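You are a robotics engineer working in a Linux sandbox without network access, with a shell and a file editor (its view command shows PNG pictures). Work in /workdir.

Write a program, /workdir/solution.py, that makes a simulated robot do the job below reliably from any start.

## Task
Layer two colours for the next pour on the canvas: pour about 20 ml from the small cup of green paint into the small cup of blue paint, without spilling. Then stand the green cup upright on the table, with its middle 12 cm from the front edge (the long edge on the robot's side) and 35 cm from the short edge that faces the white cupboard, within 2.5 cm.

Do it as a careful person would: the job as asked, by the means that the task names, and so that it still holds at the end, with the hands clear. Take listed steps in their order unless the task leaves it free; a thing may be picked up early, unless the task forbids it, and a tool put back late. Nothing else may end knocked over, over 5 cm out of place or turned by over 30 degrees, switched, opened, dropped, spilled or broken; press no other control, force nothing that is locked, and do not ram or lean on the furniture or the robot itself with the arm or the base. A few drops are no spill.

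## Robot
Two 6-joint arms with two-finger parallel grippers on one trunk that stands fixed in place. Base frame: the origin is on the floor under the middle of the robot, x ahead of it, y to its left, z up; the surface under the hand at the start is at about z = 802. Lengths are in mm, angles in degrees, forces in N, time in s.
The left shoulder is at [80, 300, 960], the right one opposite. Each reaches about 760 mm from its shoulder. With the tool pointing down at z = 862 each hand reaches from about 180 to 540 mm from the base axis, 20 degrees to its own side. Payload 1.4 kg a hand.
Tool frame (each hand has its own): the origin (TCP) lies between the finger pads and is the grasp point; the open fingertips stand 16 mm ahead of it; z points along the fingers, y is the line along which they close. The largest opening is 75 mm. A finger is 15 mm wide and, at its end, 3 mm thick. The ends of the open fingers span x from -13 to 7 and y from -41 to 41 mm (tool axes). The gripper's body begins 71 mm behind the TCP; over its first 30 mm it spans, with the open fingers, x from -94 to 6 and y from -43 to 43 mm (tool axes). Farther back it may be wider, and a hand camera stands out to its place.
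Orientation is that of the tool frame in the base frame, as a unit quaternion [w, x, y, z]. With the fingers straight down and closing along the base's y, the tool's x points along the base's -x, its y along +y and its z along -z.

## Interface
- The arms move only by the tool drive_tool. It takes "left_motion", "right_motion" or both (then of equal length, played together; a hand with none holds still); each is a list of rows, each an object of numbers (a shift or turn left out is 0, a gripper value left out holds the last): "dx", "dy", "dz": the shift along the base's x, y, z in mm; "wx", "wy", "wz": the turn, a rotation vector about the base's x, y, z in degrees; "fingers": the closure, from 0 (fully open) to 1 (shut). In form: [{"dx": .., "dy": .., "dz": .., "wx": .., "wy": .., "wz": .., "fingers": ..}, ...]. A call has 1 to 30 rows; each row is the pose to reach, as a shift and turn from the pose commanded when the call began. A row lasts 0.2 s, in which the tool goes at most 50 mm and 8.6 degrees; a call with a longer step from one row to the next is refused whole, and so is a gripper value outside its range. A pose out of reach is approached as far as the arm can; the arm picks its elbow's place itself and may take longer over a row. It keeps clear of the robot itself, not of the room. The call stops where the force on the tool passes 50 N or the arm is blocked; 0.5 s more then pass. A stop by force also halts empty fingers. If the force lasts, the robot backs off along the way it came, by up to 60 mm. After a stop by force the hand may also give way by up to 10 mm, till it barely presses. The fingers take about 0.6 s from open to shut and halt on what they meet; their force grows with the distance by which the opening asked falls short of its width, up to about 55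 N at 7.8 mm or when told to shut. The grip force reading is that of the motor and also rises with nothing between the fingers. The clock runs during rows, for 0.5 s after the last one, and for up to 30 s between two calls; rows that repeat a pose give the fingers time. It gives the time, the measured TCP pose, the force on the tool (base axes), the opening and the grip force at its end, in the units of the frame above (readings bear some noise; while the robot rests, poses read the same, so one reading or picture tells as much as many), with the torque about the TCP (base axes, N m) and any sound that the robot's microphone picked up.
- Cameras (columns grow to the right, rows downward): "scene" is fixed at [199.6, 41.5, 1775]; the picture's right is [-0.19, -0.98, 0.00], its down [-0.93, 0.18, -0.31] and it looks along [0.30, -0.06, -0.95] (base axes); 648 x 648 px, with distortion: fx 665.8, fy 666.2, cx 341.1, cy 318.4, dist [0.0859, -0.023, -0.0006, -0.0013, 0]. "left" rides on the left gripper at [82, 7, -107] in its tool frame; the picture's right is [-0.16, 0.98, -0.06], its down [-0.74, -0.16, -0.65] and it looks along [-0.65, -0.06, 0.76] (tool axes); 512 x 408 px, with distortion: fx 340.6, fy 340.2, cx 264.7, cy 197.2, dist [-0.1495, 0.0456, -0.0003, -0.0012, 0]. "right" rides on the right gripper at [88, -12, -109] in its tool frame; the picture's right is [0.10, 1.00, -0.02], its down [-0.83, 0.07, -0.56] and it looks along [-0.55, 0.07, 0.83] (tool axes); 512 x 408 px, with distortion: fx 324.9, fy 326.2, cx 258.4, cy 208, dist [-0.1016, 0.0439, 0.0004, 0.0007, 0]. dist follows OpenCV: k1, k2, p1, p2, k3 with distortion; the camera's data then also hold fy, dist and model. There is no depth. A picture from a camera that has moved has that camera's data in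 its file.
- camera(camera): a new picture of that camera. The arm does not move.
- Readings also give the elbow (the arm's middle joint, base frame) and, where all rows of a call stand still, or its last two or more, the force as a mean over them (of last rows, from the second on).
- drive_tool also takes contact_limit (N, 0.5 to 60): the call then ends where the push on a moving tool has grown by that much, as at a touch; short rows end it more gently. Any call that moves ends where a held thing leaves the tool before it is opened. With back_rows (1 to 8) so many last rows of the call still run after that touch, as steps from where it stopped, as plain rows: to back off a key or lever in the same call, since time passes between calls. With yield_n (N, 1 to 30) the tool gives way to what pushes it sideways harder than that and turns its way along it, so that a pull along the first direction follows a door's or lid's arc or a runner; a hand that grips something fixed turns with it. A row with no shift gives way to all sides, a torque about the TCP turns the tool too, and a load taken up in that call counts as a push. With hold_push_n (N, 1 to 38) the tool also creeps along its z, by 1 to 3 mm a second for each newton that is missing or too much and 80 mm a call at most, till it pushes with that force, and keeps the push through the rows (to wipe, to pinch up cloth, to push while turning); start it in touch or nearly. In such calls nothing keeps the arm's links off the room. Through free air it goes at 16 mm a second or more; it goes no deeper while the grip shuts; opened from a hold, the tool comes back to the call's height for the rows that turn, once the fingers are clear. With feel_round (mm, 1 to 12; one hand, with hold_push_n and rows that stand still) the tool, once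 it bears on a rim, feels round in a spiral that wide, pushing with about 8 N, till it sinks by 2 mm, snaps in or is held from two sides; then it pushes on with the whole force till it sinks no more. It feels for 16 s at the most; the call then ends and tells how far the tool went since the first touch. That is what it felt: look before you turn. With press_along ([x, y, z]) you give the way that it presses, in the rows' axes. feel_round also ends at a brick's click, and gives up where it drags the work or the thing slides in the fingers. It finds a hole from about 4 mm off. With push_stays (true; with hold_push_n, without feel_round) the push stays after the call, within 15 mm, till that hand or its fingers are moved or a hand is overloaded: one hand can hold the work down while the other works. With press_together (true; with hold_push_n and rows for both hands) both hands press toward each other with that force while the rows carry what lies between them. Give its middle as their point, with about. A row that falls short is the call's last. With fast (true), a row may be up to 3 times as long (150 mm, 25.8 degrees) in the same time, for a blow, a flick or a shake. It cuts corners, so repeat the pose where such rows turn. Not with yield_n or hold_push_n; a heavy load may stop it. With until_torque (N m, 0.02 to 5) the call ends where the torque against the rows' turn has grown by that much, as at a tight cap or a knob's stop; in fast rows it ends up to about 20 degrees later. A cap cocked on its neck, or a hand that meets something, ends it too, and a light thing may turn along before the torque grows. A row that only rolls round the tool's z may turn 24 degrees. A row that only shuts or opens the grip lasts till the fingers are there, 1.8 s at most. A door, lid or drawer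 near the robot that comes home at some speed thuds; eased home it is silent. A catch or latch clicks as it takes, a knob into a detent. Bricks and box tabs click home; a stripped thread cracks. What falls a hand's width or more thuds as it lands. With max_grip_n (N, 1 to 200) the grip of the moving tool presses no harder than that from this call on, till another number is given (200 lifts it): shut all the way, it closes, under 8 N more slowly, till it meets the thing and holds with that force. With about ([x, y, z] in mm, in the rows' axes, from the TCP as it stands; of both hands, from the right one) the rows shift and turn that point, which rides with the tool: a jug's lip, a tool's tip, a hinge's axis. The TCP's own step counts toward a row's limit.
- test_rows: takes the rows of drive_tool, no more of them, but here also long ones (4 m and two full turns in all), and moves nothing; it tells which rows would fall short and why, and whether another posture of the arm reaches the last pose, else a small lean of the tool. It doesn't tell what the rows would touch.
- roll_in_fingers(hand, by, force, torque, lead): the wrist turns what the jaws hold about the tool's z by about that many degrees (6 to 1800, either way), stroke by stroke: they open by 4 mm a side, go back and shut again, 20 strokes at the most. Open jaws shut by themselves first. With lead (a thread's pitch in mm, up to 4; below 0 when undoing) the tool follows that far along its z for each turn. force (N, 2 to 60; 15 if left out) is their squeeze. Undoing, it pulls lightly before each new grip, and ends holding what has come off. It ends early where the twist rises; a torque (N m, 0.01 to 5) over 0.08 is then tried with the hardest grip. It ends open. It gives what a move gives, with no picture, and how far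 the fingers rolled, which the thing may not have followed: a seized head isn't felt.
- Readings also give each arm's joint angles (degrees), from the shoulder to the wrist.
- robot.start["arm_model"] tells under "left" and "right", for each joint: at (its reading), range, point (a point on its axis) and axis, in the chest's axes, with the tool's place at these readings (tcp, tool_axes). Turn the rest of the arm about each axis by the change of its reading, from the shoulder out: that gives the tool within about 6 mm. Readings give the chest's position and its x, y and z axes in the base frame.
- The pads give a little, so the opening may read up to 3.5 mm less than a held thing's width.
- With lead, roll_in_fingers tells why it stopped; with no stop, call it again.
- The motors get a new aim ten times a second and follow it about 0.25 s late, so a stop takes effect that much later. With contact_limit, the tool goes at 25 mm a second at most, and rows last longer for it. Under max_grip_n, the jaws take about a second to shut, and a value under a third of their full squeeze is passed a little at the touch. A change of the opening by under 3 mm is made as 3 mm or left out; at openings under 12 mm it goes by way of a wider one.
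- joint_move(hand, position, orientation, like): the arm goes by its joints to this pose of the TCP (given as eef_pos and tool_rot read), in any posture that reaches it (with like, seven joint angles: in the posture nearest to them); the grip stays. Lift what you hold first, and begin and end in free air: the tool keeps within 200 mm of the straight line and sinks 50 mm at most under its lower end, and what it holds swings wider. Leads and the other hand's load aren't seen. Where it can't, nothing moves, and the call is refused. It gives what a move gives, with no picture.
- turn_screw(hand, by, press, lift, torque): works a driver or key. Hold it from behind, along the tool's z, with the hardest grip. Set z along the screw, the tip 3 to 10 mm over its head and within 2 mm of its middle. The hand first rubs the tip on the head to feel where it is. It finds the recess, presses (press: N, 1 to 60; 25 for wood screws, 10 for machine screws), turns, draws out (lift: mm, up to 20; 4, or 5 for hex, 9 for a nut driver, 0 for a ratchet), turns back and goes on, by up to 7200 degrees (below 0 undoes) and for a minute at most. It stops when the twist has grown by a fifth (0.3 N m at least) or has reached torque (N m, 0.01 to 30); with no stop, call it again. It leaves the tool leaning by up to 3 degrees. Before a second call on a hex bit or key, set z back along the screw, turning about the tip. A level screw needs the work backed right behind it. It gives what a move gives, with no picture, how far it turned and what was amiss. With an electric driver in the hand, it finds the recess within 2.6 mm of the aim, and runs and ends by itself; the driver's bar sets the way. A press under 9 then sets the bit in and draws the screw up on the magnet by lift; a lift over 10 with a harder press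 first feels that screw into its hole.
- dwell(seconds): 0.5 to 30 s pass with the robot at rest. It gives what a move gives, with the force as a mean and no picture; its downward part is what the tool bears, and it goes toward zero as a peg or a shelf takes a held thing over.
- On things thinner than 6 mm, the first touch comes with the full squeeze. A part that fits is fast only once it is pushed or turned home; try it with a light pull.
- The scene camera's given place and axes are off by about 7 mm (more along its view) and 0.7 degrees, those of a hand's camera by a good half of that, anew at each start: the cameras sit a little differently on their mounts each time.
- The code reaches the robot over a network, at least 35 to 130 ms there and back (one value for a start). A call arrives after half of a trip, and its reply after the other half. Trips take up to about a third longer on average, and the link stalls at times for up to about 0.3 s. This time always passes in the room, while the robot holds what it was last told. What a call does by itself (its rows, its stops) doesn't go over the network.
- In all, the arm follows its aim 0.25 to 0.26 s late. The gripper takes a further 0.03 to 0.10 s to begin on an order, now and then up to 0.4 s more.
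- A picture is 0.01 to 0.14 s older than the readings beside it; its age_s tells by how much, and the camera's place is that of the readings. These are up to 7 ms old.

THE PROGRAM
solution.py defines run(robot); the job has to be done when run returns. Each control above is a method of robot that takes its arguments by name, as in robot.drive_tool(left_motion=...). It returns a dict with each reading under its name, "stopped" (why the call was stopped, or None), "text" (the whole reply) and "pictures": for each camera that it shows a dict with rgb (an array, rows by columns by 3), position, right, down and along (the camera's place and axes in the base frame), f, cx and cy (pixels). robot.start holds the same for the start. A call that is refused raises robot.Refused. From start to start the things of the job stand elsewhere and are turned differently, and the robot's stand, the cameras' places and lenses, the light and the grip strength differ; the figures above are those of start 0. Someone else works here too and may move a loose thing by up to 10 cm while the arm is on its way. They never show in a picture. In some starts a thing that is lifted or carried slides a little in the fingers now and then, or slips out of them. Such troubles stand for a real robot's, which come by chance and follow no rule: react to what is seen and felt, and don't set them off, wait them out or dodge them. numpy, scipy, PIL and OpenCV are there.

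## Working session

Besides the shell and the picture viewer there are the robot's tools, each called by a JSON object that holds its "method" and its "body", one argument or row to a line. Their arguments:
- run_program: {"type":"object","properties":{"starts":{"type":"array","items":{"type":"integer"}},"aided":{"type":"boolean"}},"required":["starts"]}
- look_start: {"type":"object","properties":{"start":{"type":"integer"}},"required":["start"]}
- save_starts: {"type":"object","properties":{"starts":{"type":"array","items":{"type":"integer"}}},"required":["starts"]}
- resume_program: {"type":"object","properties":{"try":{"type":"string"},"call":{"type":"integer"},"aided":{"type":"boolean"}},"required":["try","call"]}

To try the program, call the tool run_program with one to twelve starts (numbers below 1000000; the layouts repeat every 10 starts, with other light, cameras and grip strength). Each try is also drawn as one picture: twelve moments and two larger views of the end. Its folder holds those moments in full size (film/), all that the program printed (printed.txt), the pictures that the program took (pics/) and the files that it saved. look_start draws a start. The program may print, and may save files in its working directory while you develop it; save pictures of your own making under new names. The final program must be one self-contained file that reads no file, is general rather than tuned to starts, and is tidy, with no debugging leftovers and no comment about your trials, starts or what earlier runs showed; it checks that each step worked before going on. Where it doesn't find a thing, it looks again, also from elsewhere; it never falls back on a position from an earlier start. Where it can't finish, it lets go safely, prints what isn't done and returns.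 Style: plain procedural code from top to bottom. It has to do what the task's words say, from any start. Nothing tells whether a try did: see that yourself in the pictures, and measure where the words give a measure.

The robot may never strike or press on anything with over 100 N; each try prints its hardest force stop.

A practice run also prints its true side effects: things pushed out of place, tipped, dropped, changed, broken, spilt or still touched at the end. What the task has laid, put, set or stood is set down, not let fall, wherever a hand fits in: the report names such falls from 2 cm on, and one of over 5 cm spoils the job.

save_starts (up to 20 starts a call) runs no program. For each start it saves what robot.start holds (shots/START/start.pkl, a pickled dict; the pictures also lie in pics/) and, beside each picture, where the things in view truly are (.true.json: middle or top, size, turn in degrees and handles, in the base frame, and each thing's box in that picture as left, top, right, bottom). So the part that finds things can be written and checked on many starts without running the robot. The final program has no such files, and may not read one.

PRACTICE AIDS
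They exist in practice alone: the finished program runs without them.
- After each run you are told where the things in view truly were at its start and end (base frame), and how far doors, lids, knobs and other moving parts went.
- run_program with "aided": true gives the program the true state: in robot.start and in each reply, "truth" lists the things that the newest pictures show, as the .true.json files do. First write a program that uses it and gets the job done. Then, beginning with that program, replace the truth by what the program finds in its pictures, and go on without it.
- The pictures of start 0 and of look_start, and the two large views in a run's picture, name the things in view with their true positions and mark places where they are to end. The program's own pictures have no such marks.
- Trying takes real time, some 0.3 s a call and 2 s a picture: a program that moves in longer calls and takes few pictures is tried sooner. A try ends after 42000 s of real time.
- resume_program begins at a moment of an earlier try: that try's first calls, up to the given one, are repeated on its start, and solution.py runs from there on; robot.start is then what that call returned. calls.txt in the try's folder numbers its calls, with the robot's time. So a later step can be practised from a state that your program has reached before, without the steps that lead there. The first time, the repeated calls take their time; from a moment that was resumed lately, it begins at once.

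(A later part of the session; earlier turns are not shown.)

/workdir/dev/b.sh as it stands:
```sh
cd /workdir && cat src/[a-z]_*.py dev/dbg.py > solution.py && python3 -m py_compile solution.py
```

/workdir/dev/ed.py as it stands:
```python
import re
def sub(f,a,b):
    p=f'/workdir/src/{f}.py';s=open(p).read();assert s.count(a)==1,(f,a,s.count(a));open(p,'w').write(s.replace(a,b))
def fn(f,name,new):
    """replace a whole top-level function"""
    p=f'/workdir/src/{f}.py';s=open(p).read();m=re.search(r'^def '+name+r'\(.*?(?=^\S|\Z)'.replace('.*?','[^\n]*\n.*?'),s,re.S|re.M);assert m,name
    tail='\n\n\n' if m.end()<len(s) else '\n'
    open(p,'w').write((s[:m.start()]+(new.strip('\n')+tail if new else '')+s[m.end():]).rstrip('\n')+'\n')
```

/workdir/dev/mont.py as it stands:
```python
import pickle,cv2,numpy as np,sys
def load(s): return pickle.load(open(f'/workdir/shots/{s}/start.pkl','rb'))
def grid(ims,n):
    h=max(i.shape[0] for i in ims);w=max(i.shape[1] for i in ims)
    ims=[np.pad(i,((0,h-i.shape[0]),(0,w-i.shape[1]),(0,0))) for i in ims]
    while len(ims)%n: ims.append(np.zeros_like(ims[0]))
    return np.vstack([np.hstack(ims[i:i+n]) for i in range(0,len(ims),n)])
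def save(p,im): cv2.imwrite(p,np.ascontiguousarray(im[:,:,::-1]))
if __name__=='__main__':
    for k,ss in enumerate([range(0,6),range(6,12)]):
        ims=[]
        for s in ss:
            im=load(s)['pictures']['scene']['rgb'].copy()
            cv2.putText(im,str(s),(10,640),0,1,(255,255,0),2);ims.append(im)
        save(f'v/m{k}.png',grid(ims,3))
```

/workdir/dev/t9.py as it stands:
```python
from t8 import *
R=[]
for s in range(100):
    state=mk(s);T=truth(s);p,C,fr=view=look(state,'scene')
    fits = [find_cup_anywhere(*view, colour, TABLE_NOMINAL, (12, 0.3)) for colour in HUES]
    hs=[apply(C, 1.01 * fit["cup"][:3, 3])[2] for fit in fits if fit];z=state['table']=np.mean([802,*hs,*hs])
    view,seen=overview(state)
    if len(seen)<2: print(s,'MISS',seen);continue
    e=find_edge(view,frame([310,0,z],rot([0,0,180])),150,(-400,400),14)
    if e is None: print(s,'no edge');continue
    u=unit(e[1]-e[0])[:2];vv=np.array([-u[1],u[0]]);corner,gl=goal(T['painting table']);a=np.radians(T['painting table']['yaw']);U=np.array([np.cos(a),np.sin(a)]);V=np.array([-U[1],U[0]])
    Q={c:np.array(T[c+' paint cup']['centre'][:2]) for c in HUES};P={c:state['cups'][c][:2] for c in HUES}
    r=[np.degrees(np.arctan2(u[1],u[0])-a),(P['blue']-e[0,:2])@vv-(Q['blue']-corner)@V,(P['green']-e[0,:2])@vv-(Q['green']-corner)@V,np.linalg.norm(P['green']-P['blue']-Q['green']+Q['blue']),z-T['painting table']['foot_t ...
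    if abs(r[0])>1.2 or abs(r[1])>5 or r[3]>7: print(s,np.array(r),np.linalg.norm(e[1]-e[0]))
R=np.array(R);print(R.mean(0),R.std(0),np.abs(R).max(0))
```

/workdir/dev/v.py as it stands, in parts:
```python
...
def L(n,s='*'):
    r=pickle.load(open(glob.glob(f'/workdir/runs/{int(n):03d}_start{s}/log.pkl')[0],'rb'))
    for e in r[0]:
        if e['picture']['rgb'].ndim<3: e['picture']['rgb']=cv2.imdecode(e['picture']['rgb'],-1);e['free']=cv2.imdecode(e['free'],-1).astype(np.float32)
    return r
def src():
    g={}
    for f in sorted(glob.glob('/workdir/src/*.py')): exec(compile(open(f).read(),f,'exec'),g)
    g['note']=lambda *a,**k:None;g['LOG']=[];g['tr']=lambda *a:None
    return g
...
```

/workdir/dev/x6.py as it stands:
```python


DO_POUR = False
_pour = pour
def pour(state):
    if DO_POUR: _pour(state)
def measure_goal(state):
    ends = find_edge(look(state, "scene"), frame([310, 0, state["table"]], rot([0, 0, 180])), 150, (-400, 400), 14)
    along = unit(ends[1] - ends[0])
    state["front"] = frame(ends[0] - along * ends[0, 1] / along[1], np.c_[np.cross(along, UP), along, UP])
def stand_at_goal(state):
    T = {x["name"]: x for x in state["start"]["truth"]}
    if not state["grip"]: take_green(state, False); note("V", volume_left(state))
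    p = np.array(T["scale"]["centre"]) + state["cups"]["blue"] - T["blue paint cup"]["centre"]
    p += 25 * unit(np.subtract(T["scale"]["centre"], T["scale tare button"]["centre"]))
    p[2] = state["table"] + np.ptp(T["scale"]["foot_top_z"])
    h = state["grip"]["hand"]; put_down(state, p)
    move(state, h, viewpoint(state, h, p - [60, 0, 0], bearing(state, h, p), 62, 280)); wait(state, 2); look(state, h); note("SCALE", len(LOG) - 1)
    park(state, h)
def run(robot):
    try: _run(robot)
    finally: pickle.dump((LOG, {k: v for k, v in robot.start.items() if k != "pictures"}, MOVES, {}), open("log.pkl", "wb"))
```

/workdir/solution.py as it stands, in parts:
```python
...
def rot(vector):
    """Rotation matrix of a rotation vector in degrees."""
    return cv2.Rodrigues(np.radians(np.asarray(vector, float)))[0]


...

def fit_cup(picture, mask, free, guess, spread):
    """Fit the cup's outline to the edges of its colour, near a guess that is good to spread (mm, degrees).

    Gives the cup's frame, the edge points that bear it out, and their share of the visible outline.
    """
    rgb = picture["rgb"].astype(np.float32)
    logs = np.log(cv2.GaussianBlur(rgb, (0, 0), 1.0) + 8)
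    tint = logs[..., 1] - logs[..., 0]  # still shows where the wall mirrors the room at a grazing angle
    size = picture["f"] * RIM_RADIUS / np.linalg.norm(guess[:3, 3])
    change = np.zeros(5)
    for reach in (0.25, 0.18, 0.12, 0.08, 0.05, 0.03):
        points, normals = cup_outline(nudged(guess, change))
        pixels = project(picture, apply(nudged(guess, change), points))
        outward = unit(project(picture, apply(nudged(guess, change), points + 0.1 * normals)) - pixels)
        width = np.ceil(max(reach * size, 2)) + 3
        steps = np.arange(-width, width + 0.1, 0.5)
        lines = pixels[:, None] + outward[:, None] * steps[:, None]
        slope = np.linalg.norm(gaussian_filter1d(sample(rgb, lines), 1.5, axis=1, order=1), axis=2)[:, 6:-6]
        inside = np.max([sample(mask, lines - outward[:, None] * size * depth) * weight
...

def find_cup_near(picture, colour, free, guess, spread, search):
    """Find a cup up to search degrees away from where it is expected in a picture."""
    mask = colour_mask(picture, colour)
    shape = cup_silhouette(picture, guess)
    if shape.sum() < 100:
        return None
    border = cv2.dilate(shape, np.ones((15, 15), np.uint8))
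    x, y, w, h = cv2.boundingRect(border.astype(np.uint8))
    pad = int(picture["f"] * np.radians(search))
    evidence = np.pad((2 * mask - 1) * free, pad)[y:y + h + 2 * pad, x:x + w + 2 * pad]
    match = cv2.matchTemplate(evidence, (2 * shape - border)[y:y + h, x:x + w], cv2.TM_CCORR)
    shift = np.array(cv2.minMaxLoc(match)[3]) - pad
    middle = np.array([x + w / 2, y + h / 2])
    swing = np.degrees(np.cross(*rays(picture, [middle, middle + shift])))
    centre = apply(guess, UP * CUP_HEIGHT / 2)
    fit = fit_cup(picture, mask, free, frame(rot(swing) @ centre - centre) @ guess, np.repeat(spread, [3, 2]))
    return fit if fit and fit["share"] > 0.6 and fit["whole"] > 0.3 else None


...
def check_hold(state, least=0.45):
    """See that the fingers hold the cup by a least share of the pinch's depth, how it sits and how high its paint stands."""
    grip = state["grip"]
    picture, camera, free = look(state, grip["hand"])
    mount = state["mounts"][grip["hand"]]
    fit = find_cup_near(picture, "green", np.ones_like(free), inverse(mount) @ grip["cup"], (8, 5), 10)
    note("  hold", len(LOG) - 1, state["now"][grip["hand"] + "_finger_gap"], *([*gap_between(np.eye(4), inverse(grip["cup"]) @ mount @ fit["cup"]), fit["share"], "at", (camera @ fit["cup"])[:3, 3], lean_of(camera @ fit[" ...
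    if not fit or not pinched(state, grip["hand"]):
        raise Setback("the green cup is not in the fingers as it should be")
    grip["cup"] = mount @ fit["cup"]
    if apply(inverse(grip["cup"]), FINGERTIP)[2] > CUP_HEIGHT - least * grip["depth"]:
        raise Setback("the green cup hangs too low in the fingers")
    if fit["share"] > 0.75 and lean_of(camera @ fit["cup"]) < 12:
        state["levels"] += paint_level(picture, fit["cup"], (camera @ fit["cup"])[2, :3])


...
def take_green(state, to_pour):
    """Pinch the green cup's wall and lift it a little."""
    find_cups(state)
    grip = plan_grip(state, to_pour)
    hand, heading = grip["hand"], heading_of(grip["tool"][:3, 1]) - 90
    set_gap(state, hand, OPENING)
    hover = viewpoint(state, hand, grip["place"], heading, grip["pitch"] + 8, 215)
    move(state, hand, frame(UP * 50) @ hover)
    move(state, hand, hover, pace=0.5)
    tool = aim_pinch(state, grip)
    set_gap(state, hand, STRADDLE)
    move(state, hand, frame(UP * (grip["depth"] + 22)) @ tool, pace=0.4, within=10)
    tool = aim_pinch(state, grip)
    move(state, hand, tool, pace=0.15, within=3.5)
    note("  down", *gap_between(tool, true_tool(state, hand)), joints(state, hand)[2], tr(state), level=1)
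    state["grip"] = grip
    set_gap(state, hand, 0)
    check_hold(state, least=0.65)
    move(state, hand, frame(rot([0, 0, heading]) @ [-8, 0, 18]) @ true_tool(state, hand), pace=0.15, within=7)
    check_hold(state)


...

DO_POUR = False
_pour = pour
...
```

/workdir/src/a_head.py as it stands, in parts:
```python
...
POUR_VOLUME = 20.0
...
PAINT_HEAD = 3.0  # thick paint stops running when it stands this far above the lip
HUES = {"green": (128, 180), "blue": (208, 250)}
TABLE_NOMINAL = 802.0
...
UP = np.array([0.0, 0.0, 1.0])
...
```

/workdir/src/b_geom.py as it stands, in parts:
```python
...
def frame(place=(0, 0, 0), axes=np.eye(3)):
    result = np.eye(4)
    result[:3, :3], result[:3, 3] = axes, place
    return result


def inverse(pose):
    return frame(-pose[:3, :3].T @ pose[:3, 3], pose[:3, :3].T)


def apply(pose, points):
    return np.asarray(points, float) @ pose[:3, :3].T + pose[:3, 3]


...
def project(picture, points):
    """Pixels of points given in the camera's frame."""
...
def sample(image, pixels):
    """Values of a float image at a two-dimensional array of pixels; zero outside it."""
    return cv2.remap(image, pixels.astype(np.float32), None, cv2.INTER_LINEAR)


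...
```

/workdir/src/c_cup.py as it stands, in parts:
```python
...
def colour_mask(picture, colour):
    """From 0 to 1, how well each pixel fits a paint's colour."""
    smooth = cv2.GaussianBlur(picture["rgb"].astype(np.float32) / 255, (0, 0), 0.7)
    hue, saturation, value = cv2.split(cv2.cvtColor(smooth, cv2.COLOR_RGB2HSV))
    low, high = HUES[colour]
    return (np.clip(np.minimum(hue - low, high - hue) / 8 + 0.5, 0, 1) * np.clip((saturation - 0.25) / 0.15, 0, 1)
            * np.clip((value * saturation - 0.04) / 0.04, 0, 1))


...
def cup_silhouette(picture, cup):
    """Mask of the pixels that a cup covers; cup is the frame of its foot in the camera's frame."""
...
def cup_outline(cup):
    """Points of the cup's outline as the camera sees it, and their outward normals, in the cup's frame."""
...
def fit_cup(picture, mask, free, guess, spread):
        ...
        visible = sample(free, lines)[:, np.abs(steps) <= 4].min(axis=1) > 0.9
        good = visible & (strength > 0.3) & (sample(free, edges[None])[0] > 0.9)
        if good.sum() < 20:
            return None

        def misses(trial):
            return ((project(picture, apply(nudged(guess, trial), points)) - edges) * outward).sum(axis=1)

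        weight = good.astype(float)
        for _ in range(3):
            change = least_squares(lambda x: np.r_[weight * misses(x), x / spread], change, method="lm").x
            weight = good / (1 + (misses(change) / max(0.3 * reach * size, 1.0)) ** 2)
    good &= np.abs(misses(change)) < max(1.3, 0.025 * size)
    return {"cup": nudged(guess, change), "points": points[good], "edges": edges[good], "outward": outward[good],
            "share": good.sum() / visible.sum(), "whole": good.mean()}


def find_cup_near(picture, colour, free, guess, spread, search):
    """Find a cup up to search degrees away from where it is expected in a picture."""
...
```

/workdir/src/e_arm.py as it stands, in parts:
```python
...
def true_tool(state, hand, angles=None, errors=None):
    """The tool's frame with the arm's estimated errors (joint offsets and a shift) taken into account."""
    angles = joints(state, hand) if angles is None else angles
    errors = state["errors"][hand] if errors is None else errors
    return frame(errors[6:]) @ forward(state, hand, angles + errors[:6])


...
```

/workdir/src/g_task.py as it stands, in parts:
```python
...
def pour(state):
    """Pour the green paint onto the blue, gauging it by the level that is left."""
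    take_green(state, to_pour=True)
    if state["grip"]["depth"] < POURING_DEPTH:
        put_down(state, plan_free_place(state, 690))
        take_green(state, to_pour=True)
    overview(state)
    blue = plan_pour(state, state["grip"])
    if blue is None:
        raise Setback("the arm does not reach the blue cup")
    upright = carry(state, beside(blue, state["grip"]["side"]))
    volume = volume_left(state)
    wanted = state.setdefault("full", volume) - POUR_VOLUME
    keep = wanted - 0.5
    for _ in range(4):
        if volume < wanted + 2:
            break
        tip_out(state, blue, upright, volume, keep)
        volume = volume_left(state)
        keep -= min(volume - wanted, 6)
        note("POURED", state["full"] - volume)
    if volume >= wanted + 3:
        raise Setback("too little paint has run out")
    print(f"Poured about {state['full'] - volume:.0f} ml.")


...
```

View /workdir/v/l2.png

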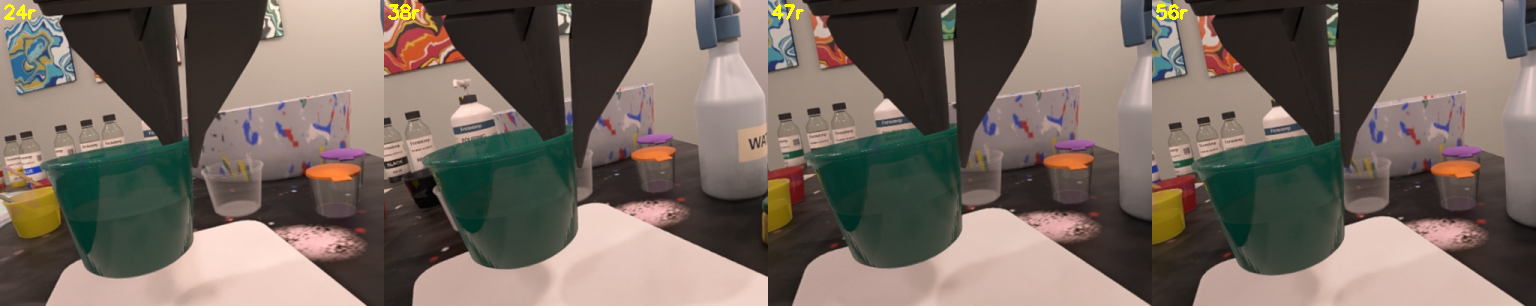

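View /workdir/v/l.png

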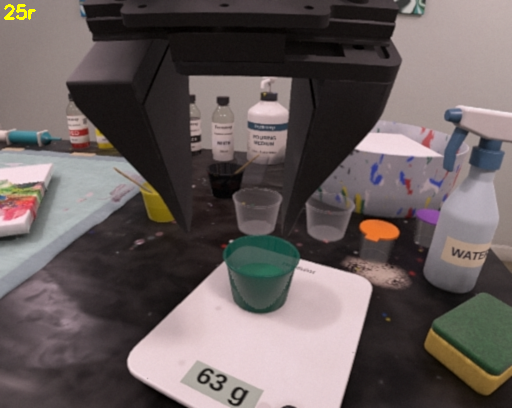

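```bash
cd /workdir && cat > dev/ds.py <<'E'
"""dataset of hand pictures with expected cup frames"""
import sys;sys.path.insert(0,'/workdir/dev')
from v import *
G=src();globals().update(G)
def cases(runs):
    for d in sorted(sum([glob.glob(f'/workdir/runs/{n:03d}_start*/log.pkl') for n in runs],[])):
        n,s=d.split('/')[-2].split('_start');log=L(n,s)[0]
        for i,e in enumerate(log):
            if e['name']=='scene': continue
            if e['by']=='check_hold':
                yield (int(n),int(s),i),'hold','green',e['picture'],np.ones_like(e['free']),inverse(e['mounts'][e['name']])@e['grip']['cup'],(8,5),10
            elif e['by']=='sight':
                nx=log[i+1] if i+1<len(log) else e
                st={'start':L_start(d),'now':e['now'],'errors':nx['errors']};cam=true_tool(st,e['name'])@e['mounts'][e['name']];free=e['free']
                if e['grip']:
                    held=inverse(cam)@true_tool(st,e['grip']['hand'])@e['grip']['cup'];free=free*(1-cv2.dilate(cup_silhouette(e['picture'],held),np.ones((7,7),np.uint8)))
                for c in (['blue'] if e['grip'] else e['cups']):
                    g=inverse(cam)@frame(e['cups'][c]);px=project(e['picture'],apply(g,cup_outline(g)[0]))
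                    if g[2,3]>30 and (sample(free,px[None])>.9).mean()>.4:
                        yield (int(n),int(s),i),'pour' if e['grip'] else 'near' if np.linalg.norm(g[:3,3])<175 else 'far',c,e['picture'],free,g,(8,2),12
_S={}
def L_start(d):
    if d not in _S: _S[d]=pickle.load(open(d,'rb'))[1]
    return _S[d]
if __name__=='__main__':
    R={}
    for k,kind,c,p,free,g,sp,se in cases((11,12,18,19)):
        m=(cv2.erode(cup_silhouette(p,g),np.ones((9,9),np.uint8))*free)>0
        if m.sum()<100 or kind=='pour': continue
        hsv=cv2.cvtColor(cv2.GaussianBlur(p['rgb'].astype(np.float32)/255,(0,0),.7),cv2.COLOR_RGB2HSV)[m]
        R.setdefault((c,k[:2]),[]).append(np.r_[np.percentile(hsv[:,0],[10,50,90]),100*np.percentile(hsv[:,1],[10,50])])
    for k in sorted(R):
        a=np.array(R[k]);print(k,len(a),'hue %.0f %.0f %.0f  sat %.0f %.0f'%(a[:,0].min(),np.median(a[:,1]),a[:,2].max(),a[:,3].min(),a[:,4].min()))
E
python3 dev/ds.py
```

```text
('blue', (11, 0)) 5 hue 224 229 253  sat 25 58
('blue', (11, 9)) 2 hue 223 226 233  sat 38 63
('blue', (12, 1)) 6 hue 214 229 238  sat 45 63
('blue', (12, 4)) 7 hue 213 226 233  sat 44 63
('blue', (12, 7)) 9 hue 226 230 251  sat 11 55
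('blue', (12, 9)) 5 hue 211 225 235  sat 42 63
('blue', (18, 11)) 6 hue 218 224 231  sat 47 62
('blue', (18, 12)) 7 hue 219 227 259  sat 15 55
('blue', (18, 13)) 8 hue 222 229 261  sat 15 49
('blue', (18, 15)) 6 hue 223 228 260  sat 20 58
('blue', (18, 17)) 6 hue 227 232 247  sat 34 53
('blue', (18, 18)) 5 hue 217 224 230  sat 47 64
('blue', (19, 13)) 4 hue 224 229 249  sat 15 59
('blue', (19, 15)) 2 hue 225 229 236  sat 51 65
('green', (11, 0)) 17 hue 154 163 177  sat 37 69
('green', (11, 9)) 26 hue 120 160 166  sat 9 54
('green', (12, 1)) 19 hue 29 159 192  sat 18 59
('green', (12, 4)) 16 hue 131 165 170  sat 32 64
('green', (12, 7)) 14 hue 150 160 173  sat 40 58
('green', (12, 9)) 19 hue 145 161 167  sat 30 62
('green', (18, 11)) 26 hue 133 155 160  sat 22 59
('green', (18, 12)) 19 hue 148 165 172  sat 34 64
('green', (18, 13)) 19 hue 142 166 173  sat 21 66
('green', (18, 15)) 19 hue 133 163 169  sat 26 63
('green', (18, 17)) 26 hue 155 168 184  sat 25 54
('green', (18, 18)) 23 hue 113 154 167  sat 15 61
('green', (19, 13)) 11 hue 143 166 169  sat 23 39
('green', (19, 15)) 31 hue 95 162 167  sat 14 29
```

```bash
cd /workdir && cat > dev/ev.py <<'E'
from ds import *
from multiprocessing import Pool
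def one(c):
    k,kind,col,p,free,g,sp,se=c;f=find_cup_near(p,col,free,g,sp,se)
    return k,kind,col,f and (f['share'],f['whole'],np.linalg.norm(apply(f['cup'],UP*36)-apply(g,UP*36)))
if __name__=='__main__':
    cv2.setNumThreads(0)
    with Pool(4) as P: R=list(P.imap(one,cases(list(map(int,sys.argv[1].split(',')))),8))
    for key in sorted({r[1:3] for r in R}):
        S=[r for r in R if r[1:3]==key];a=np.array([r[3] for r in S if r[3]])
        print(key,len(S),'share mean %.3f p5 %.2f  dev mean %.1f max %.1f'%(a[:,0].mean(),np.percentile(a[:,0],5),a[:,2].mean(),a[:,2].max()),'fail',[r[0] for r in S if not r[3]],'low',[r[0] for r in S if r[3] and r[3][0]<.74],'far',[r[0] for r in S if r[3] and r[3][2]>12])
E
nproc; python3 dev/ev.py 11,12,18,19; python3 - <<'E'
import sys;sys.path.insert(0,'dev')
from ed import *
sub('a_head','"green": (128, 180), "blue": (208, 250)','"green": (122, 194), "blue": (207, 256)')
sub('c_cup','''    return (np.clip(np.minimum(hue - low, high - hue) / 8 + 0.5, 0, 1) * np.clip((saturation - 0.25) / 0.15, 0, 1)
            * np.clip((value * saturation - 0.04) / 0.04, 0, 1))''','''    return (np.clip(np.minimum(hue - low, high - hue) / 8 + 0.5, 0, 1) * np.clip((saturation - 0.36 * value) / 0.12, 0, 1)
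            * np.clip((value * saturation - 0.04) / 0.04, 0, 1))''')
E
echo; python3 dev/ev.py 11,12,18,19
```

```text
2
('far', 'blue') 78 share mean 0.976 p5 0.92  dev mean 2.2 max 13.6 fail [] low [(12, 9, 51)] far [(11, 0, 9), (12, 9, 51)]
('far', 'green') 149 share mean 0.950 p5 0.86  dev mean 2.4 max 9.3 fail [] low [] far []
('hold', 'green') 123 share mean 0.866 p5 0.74  dev mean 1.7 max 9.2 fail [(19, 15, 24), (19, 15, 38), (19, 15, 47), (19, 15, 56)] low [(11, 9, 36), (18, 11, 51), (18, 11, 52), (18, 13, 32), (18, 13, 33), (19, 13, 24)] far []
('near', 'green') 13 share mean 0.909 p5 0.75  dev mean 4.0 max 8.4 fail [(18, 17, 34), (19, 15, 30), (19, 15, 53)] low [] far []
('pour', 'blue') 9 share mean 0.987 p5 0.95  dev mean 2.7 max 5.3 fail [] low [] far []

('far', 'blue') 78 share mean 0.976 p5 0.92  dev mean 2.2 max 14.0 fail [] low [(12, 9, 51)] far [(11, 0, 9), (12, 9, 51)]
('far', 'green') 149 share mean 0.950 p5 0.86  dev mean 2.4 max 9.3 fail [] low [(11, 0, 9)] far []
('hold', 'green') 123 share mean 0.876 p5 0.73  dev mean 1.6 max 9.2 fail [(18, 11, 51), (18, 13, 32), (19, 15, 38)] low [(11, 9, 36), (11, 9, 67), (18, 11, 52), (18, 13, 33), (19, 15, 47), (19, 15, 56), (19, 15, 57)] far []
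('near', 'green') 13 share mean 0.915 p5 0.80  dev mean 4.2 max 8.4 fail [(19, 15, 30), (19, 15, 53)] low [] far []
('pour', 'blue') 9 share mean 0.990 p5 0.96  dev mean 2.7 max 5.3 fail [] low [] far []
```

```bash
cd /workdir && cat > dev/sh.py <<'E'
from ds import *
K=eval(sys.argv[1]);ims=[];got=[]
_f=G['fit_cup']
def spy(*a): r=_f(*a);got.append((a[3],r));return r
G['fit_cup']=spy
for k,kind,c,p,free,g,sp,se in cases({k[0] for k in K}):
    if k not in K or c!=(sys.argv[2] if len(sys.argv)>2 else 'green'): continue
    find_cup_near(p,c,free,g,sp,se);g2,f=got[-1];im=p['rgb'].copy();m=np.repeat((colour_mask(p,c)*255).astype(np.uint8)[...,None],3,2)
    for q in project(p,apply(g2,cup_outline(g2)[0])): cv2.circle(m,tuple(map(int,q)),1,(255,0,255),-1)
    if f:
        for q in project(p,apply(f['cup'],cup_outline(f['cup'])[0])): cv2.circle(im,tuple(map(int,q)),1,(255,255,0),-1)
        for q in f['edges']: cv2.circle(im,tuple(map(int,q)),1,(255,0,0),-1)
    u=tuple(map(float,project(p,apply(g,UP*28))));print(k,f and (f['share'],f['whole']))
    for a in (im,m): ims.append(cv2.getRectSubPix(a,(250,250),u)[::-1,::-1])
save('v/l.png',grid(ims,6))
E
python3 dev/sh.py "[(18,11,51),(18,13,32),(19,15,38),(19,15,30),(19,15,53),(11,9,36),(18,11,52),(18,17,34),(19,15,57)]"
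```

```text
(11, 9, 36) (np.float64(0.6696428571428571), np.float64(0.6696428571428571))
(18, 11, 51) (np.float64(0.5803571428571429), np.float64(0.5803571428571429))
(18, 11, 52) (np.float64(0.6339285714285714), np.float64(0.6339285714285714))
(18, 13, 32) (np.float64(0.5803571428571429), np.float64(0.5803571428571429))
(18, 17, 34) (np.float64(0.819672131147541), np.float64(0.44642857142857145))
(19, 15, 30) (np.float64(0.5138888888888888), np.float64(0.33035714285714285))
(19, 15, 38) (np.float64(0.49107142857142855), np.float64(0.49107142857142855))
(19, 15, 53) (np.float64(0.48), np.float64(0.32142857142857145))
(19, 15, 57) (np.float64(0.7321428571428571), np.float64(0.7321428571428571))
```

View /workdir/v/l.png

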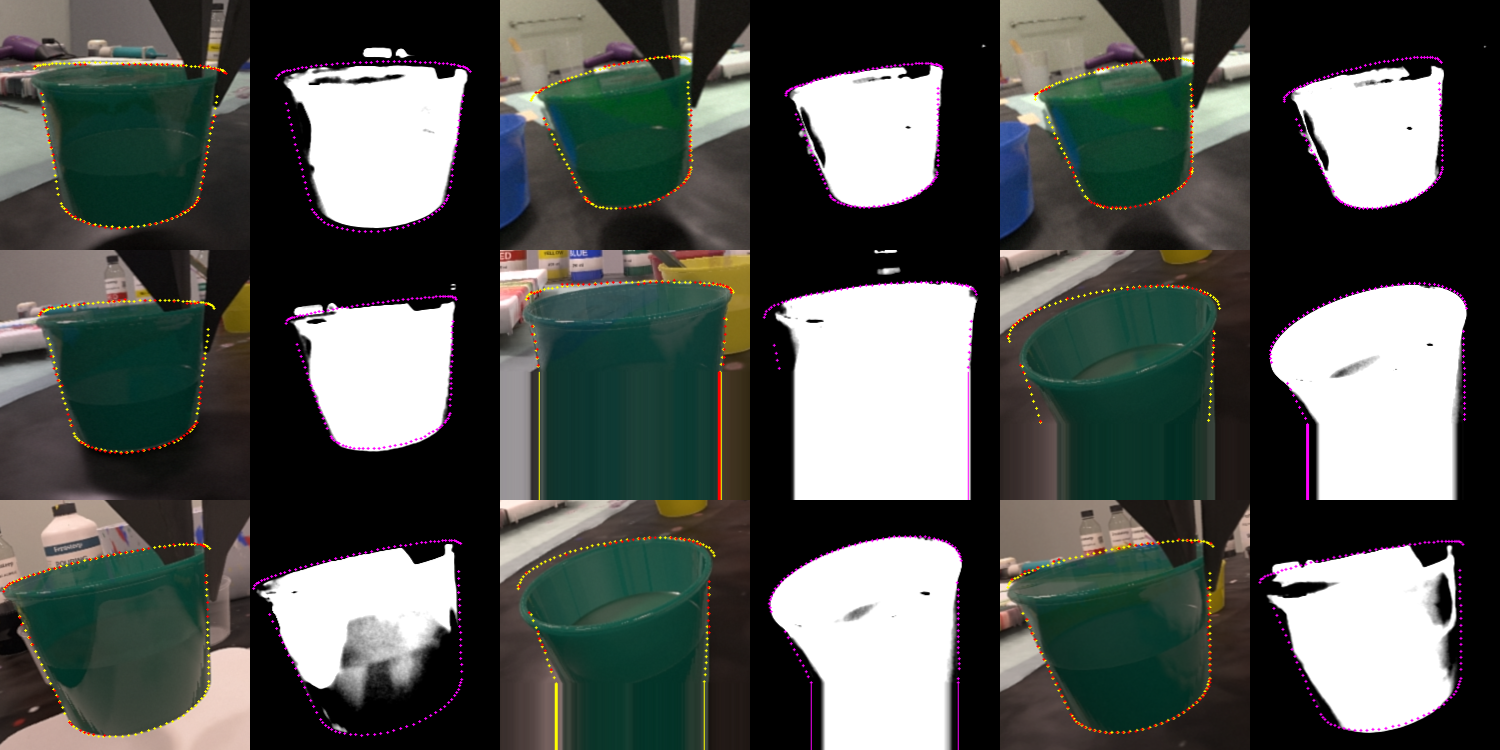

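```bash
cd /workdir && python3 - <<'E'
import sys;sys.path.insert(0,'dev')
from ds import *
code=open('src/c_cup.py').read().replace("        weight = good.astype(float)\n","        weight = good.astype(float);DBG.append((pixels,edges,good,change))\n")
G['DBG']=D=[];exec(code,G);ims=[]
for k,kind,c,p,free,g,sp,se in cases([19]):
    if k in [(19,15,30)] and c=='green':
        G['find_cup_near'](p,c,free,g,sp,se)
        for px,ed,good,ch in D[:4]:
            print(ch);im=np.pad(np.clip(p['rgb']*2.,0,255).astype(np.uint8),((60,0),(0,0),(0,0)))
            for a,b,o in zip(px,ed,good):
                cv2.circle(im,(int(a[0]),int(a[1])+60),1,(255,255,0),-1)
                if o: cv2.circle(im,(int(b[0]),int(b[1])+60),1,(255,0,0),-1)
            ims.append(im[:250,200:][::-1,::-1])
save('v/l.png',grid(ims,4))
E
```

```text
[0. 0. 0. 0. 0.]
[-4.3 -1.2  3.8  1.   6.5]
[-4.7 -1.4  5.5  1.8 10.1]
[-5.9 -1.7  5.5  1.5  9.3]
```

View /workdir/v/l.png

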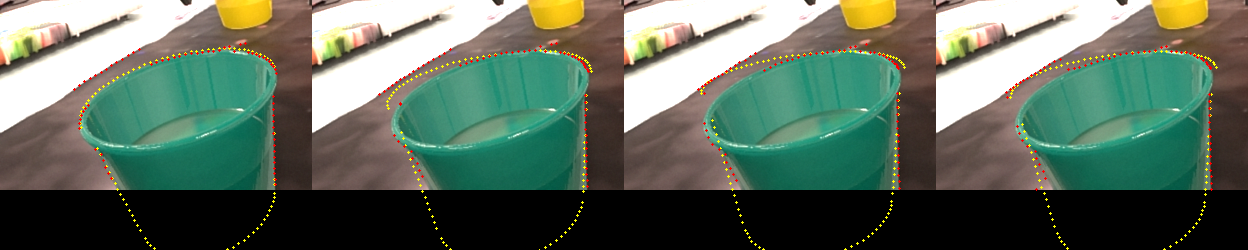

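```bash
cd /workdir && python3 - <<'E'
import sys;sys.path.insert(0,'dev')
from ed import *
sub('c_cup','def fit_cup(picture, mask, free, guess, spread):','def fit_cup(picture, mask, free, guess, spread, first_reach):')
sub('c_cup','''near a guess that is good to spread (mm, degrees).

    Gives''','''near a guess that is good to spread (mm, degrees).

    Edges are at first sought within first_reach radii of the outline, then ever closer to it.
    Gives''')
sub('c_cup','for reach in (0.25, 0.18, 0.12, 0.08, 0.05, 0.03):','for reach in np.geomspace(first_reach, 0.03, 6):')
sub('c_cup','def find_cup_near(picture, colour, free, guess, spread, search):','def find_cup_near(picture, colour, free, guess, spread, search, least_share=0.6):')
sub('c_cup','''    fit = fit_cup(picture, mask, free, frame(rot(swing) @ centre - centre) @ guess, np.repeat(spread, [3, 2]))
    return fit if fit and fit["share"] > 0.6 and fit["whole"] > 0.3 else None
''','''    matched = frame(rot(swing) @ centre - centre) @ guess
    best = None
    for first, reach in ((matched, 0.25), (matched, 0.1), (guess, 0.06)):
        fit = fit_cup(picture, mask, free, first, np.repeat(spread, [3, 2]), reach)
        if fit and fit["share"] > least_share and fit["whole"] > 0.3:
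            best, least_share = fit, fit["share"]
        if least_share > 0.88:
            break
    return best
''')
sub('g_task','(8, 5), 10)','(8, 5), 10, 0.35)')
sub('g_task','(grip["depth"] + 22)','(grip["depth"] + 10)')
E
sed -i 's/f=find_cup_near(p,col,free,g,sp,se)/f=find_cup_near(p,col,free,g,sp,se,.35 if kind=="hold" else .6)/; s/Pool(4)/Pool(2)/' dev/ev.py; time python3 dev/ev.py 11,12,18,19; python3 dev/t9.py | tail -5 | cut -c1-400; cat src/[a-z]_*.py dev/dbg.py dev/x6.py > solution.py
```

```text
('far', 'blue') 78 share mean 0.978 p5 0.93  dev mean 2.0 max 13.6 fail [] low [] far [(11, 0, 9)]
('far', 'green') 149 share mean 0.952 p5 0.86  dev mean 2.4 max 9.3 fail [] low [(11, 0, 9)] far []
('hold', 'green') 123 share mean 0.879 p5 0.75  dev mean 1.6 max 9.1 fail [] low [(18, 11, 52), (18, 13, 32), (18, 13, 33), (19, 15, 38), (19, 15, 47), (19, 15, 56)] far []
('near', 'green') 13 share mean 0.938 p5 0.85  dev mean 3.8 max 8.4 fail [] low [] far []
('pour', 'blue') 9 share mean 0.990 p5 0.96  dev mean 2.7 max 5.2 fail [] low [] far []
68 [-1.4 -2.5 -4.   7.4 -3.7] 598.6893688517772
[-0.1 -0.2 -0.6  1.9  1.9] [0.5 1.7 2.3 1.1 5.9] [ 1.4  4.2  7.1  7.4 14.8]
real	0m15.258s
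user	0m28.379s
sys	0m0.738s
```

{"method": "run_program", "body": {
  "starts": [15],
  "aided": true
}}

```text
start 15: the program ran to its end; ended at 100 s after 59 calls; force stops 0; side effects: none; picture: runs/020_start15/film.png
truly, at the start (base frame, mm): green paint cup middle [694.0, -96.0, 831.0], turned 71.0 degrees; blue paint cup middle [488.0, 51.0, 831.0], turned 4.0 degrees; painting table middle [840.0, 248.0, 405.0], turned -94.0 degrees; scale tare button middle [615.0, -395.0, 824.0], slid to -0.0 (shut 0.0, open 2.0); scale middle [684.0, -320.0, 814.0], turned -75.0 degrees
truly, at the end (base frame, mm): green paint cup middle [705.0, -300.0, 849.0], turned 55.0 degrees; blue paint cup middle [488.0, 51.0, 831.0], turned 4.0 degrees; painting table middle [840.0, 248.0, 405.0], turned -94.0 degrees; scale tare button middle [615.0, -395.0, 824.0], slid to -0.0 (shut 0.0, open 2.0); scale middle [684.0, -320.0, 814.0], turned -75.0 degrees; sponge middle [661.0, -500.0, 821.0]
truly, parts that move: scale tare button slides from 0 (shut) to 2 (open) mm: -0 at the start, -0 to -0 on the way, -0 at the end; orange pot lid turns from 0 (shut) to 130 (open) degrees: -0 at the start, -0 to -0 on the way, -0 at the end; purple pot lid turns from 0 (shut) to 130 (open) degrees: -0 at the start, -0 to -0 on the way, -0 at the end; spray bottle trigger turns from 0 (shut) to 20 (open) degrees: -0 at the start, -0 to -0 on the way, -0 at the end
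```

```bash
cd /workdir && sed -i 's/^DO_POUR = False/DO_POUR = True/' solution.py
```

```text
(no output)
```

{"method": "run_program", "body": {
  "starts": [13,15],
  "aided": true
}}

```text
start 13: the program ran to its end; ended at 159 s after 84 calls; force stops 0; side effects: none; picture: runs/021_start13/film.png
truly, at the start (base frame, mm): green paint cup middle [644.0, -19.0, 824.0], turned 36.0 degrees; blue paint cup middle [531.0, 59.0, 824.0], turned 137.0 degrees; painting table middle [840.0, 321.0, 398.0], turned -92.0 degrees; scale tare button middle [586.0, -242.0, 817.0], slid to -0.0 (shut 0.0, open 2.0); scale middle [684.0, -214.0, 807.0], turned -107.0 degrees; sponge middle [688.0, -420.0, 814.0]; wet canvas middle [823.0, 354.0, 815.0], turned -59.0 degrees
truly, at the end (base frame, mm): green paint cup middle [712.0, -198.0, 842.0], turned 8.0 degrees; blue paint cup middle [531.0, 59.0, 824.0], turned 137.0 degrees; painting table middle [840.0, 321.0, 398.0], turned -92.0 degrees; scale tare button middle [586.0, -242.0, 817.0], slid to -0.0 (shut 0.0, open 2.0); sponge middle [688.0, -420.0, 814.0]; scale middle [684.0, -214.0, 807.0], turned -107.0 degrees
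truly, parts that move: scale tare button slides from 0 (shut) to 2 (open) mm: -0 at the start, -0 to -0 on the way, -0 at the end; orange pot lid turns from 0 (shut) to 130 (open) degrees: -0 at the start, -0 to -0 on the way, -0 at the end; purple pot lid turns from 0 (shut) to 130 (open) degrees: -0 at the start, -0 to -0 on the way, -0 at the end; spray bottle trigger turns from 0 (shut) to 20 (open) degrees: -0 at the start, -0 to -0 on the way, -0 at the end
Poured about 20 ml.

start 15: the program ran to its end; ended at 169 s after 91 calls; force stops 0; side effects: none; picture: runs/021_start15/film.png
truly, at the start (base frame, mm): green paint cup middle [694.0, -96.0, 831.0], turned 71.0 degrees; blue paint cup middle [488.0, 51.0, 831.0], turned 4.0 degrees; painting table middle [840.0, 248.0, 405.0], turned -94.0 degrees; scale tare button middle [615.0, -395.0, 824.0], slid to -0.0 (shut 0.0, open 2.0); scale middle [684.0, -320.0, 814.0], turned -75.0 degrees
truly, at the end (base frame, mm): green paint cup middle [702.0, -304.0, 849.0], turned 22.0 degrees; blue paint cup middle [488.0, 51.0, 831.0], turned 4.0 degrees; painting table middle [840.0, 248.0, 405.0], turned -94.0 degrees; scale tare button middle [615.0, -395.0, 824.0], slid to -0.0 (shut 0.0, open 2.0); scale middle [684.0, -320.0, 814.0], turned -75.0 degrees; sponge middle [661.0, -500.0, 821.0]
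truly, parts that move: scale tare button slides from 0 (shut) to 2 (open) mm: -0 at the start, -0 to -0 on the way, -0 at the end; orange pot lid turns from 0 (shut) to 130 (open) degrees: -0 at the start, -0 to -0 on the way, -0 at the end; purple pot lid turns from 0 (shut) to 130 (open) degrees: -0 at the start, -0 to -0 on the way, -0 at the end; spray bottle trigger turns from 0 (shut) to 20 (open) degrees: -0 at the start, -0 to -0 on the way, -0 at the end
Poured about 22 ml.
```

```bash
cd /workdir && python3 - <<'E'
import sys,re;sys.path.insert(0,'dev')
from v import *
ims=[]
for n,s in ((20,15),(21,15),(21,13)):
    o=open(f'runs/{n:03d}_start{s}/out.txt').read();print(n,s,re.findall(r'\|((?:levels|tipped|POURED).*?)(?:\(|\n)',o))
    ims.append(L(n,s)[0][int(re.findall(r'SCALE (\d+)',o)[-1])]['picture']['rgb'][::-1,::-1])
save('v/l.png',grid(ims,3))
E
```

```text
20 15 ['levels [25.  25.1 27.  26.2 25.2 25.2 25.8 25. ] 61.48']
21 15 ['levels [25.6 25.4 27.  26.4 25.1 24.8 25.4 25.5 25.4] 61.84', 'tipped 31 asked 52.66 got 52.63 keep 41.34 ', 'levels [17.5 17.5 17.4] 40.18', 'POURED 21.66']
21 13 ['levels [19.1 19.  20.  19.9 19.4 19.9 18.4 19.2 20.  19.9 19.8] 46.20', 'tipped 29 asked 61.17 got 60.94 keep 25.70 ', 'levels [12.1 12.  12. ] 26.02', 'POURED 20.18']
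```

View /workdir/v/l.png

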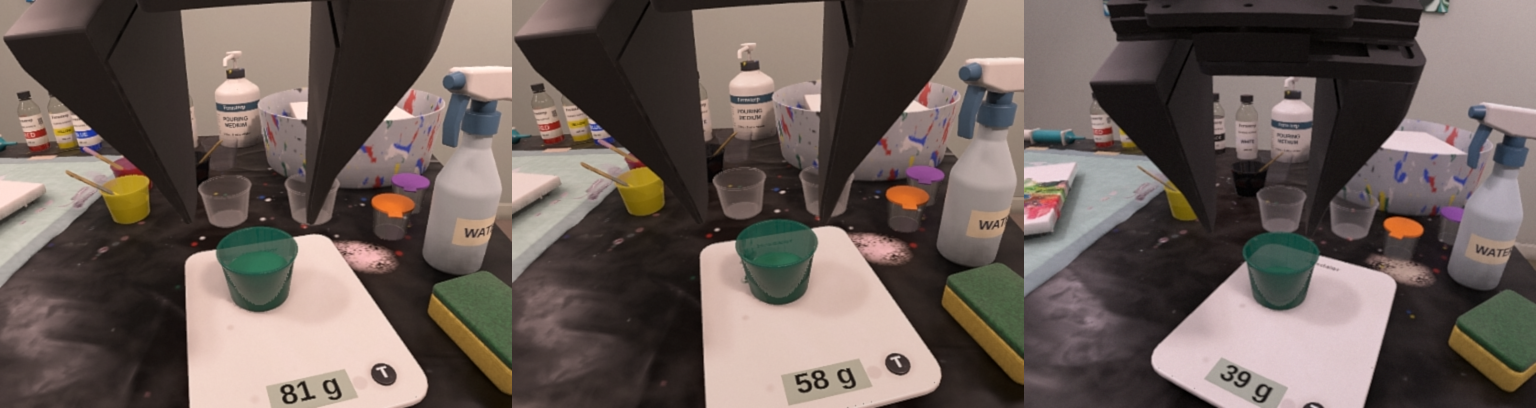

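```bash
cd /workdir && python3 - <<'E'
import sys;sys.path.insert(0,'dev')
from ed import *
sub('g_task','''    wanted = state.setdefault("full", volume) - POUR_VOLUME
    keep = wanted - 0.5
''','''    keep = wanted = state.setdefault("full", volume) - POUR_VOLUME
''')
E
sh dev/b.sh
```

```text
(no output)
```

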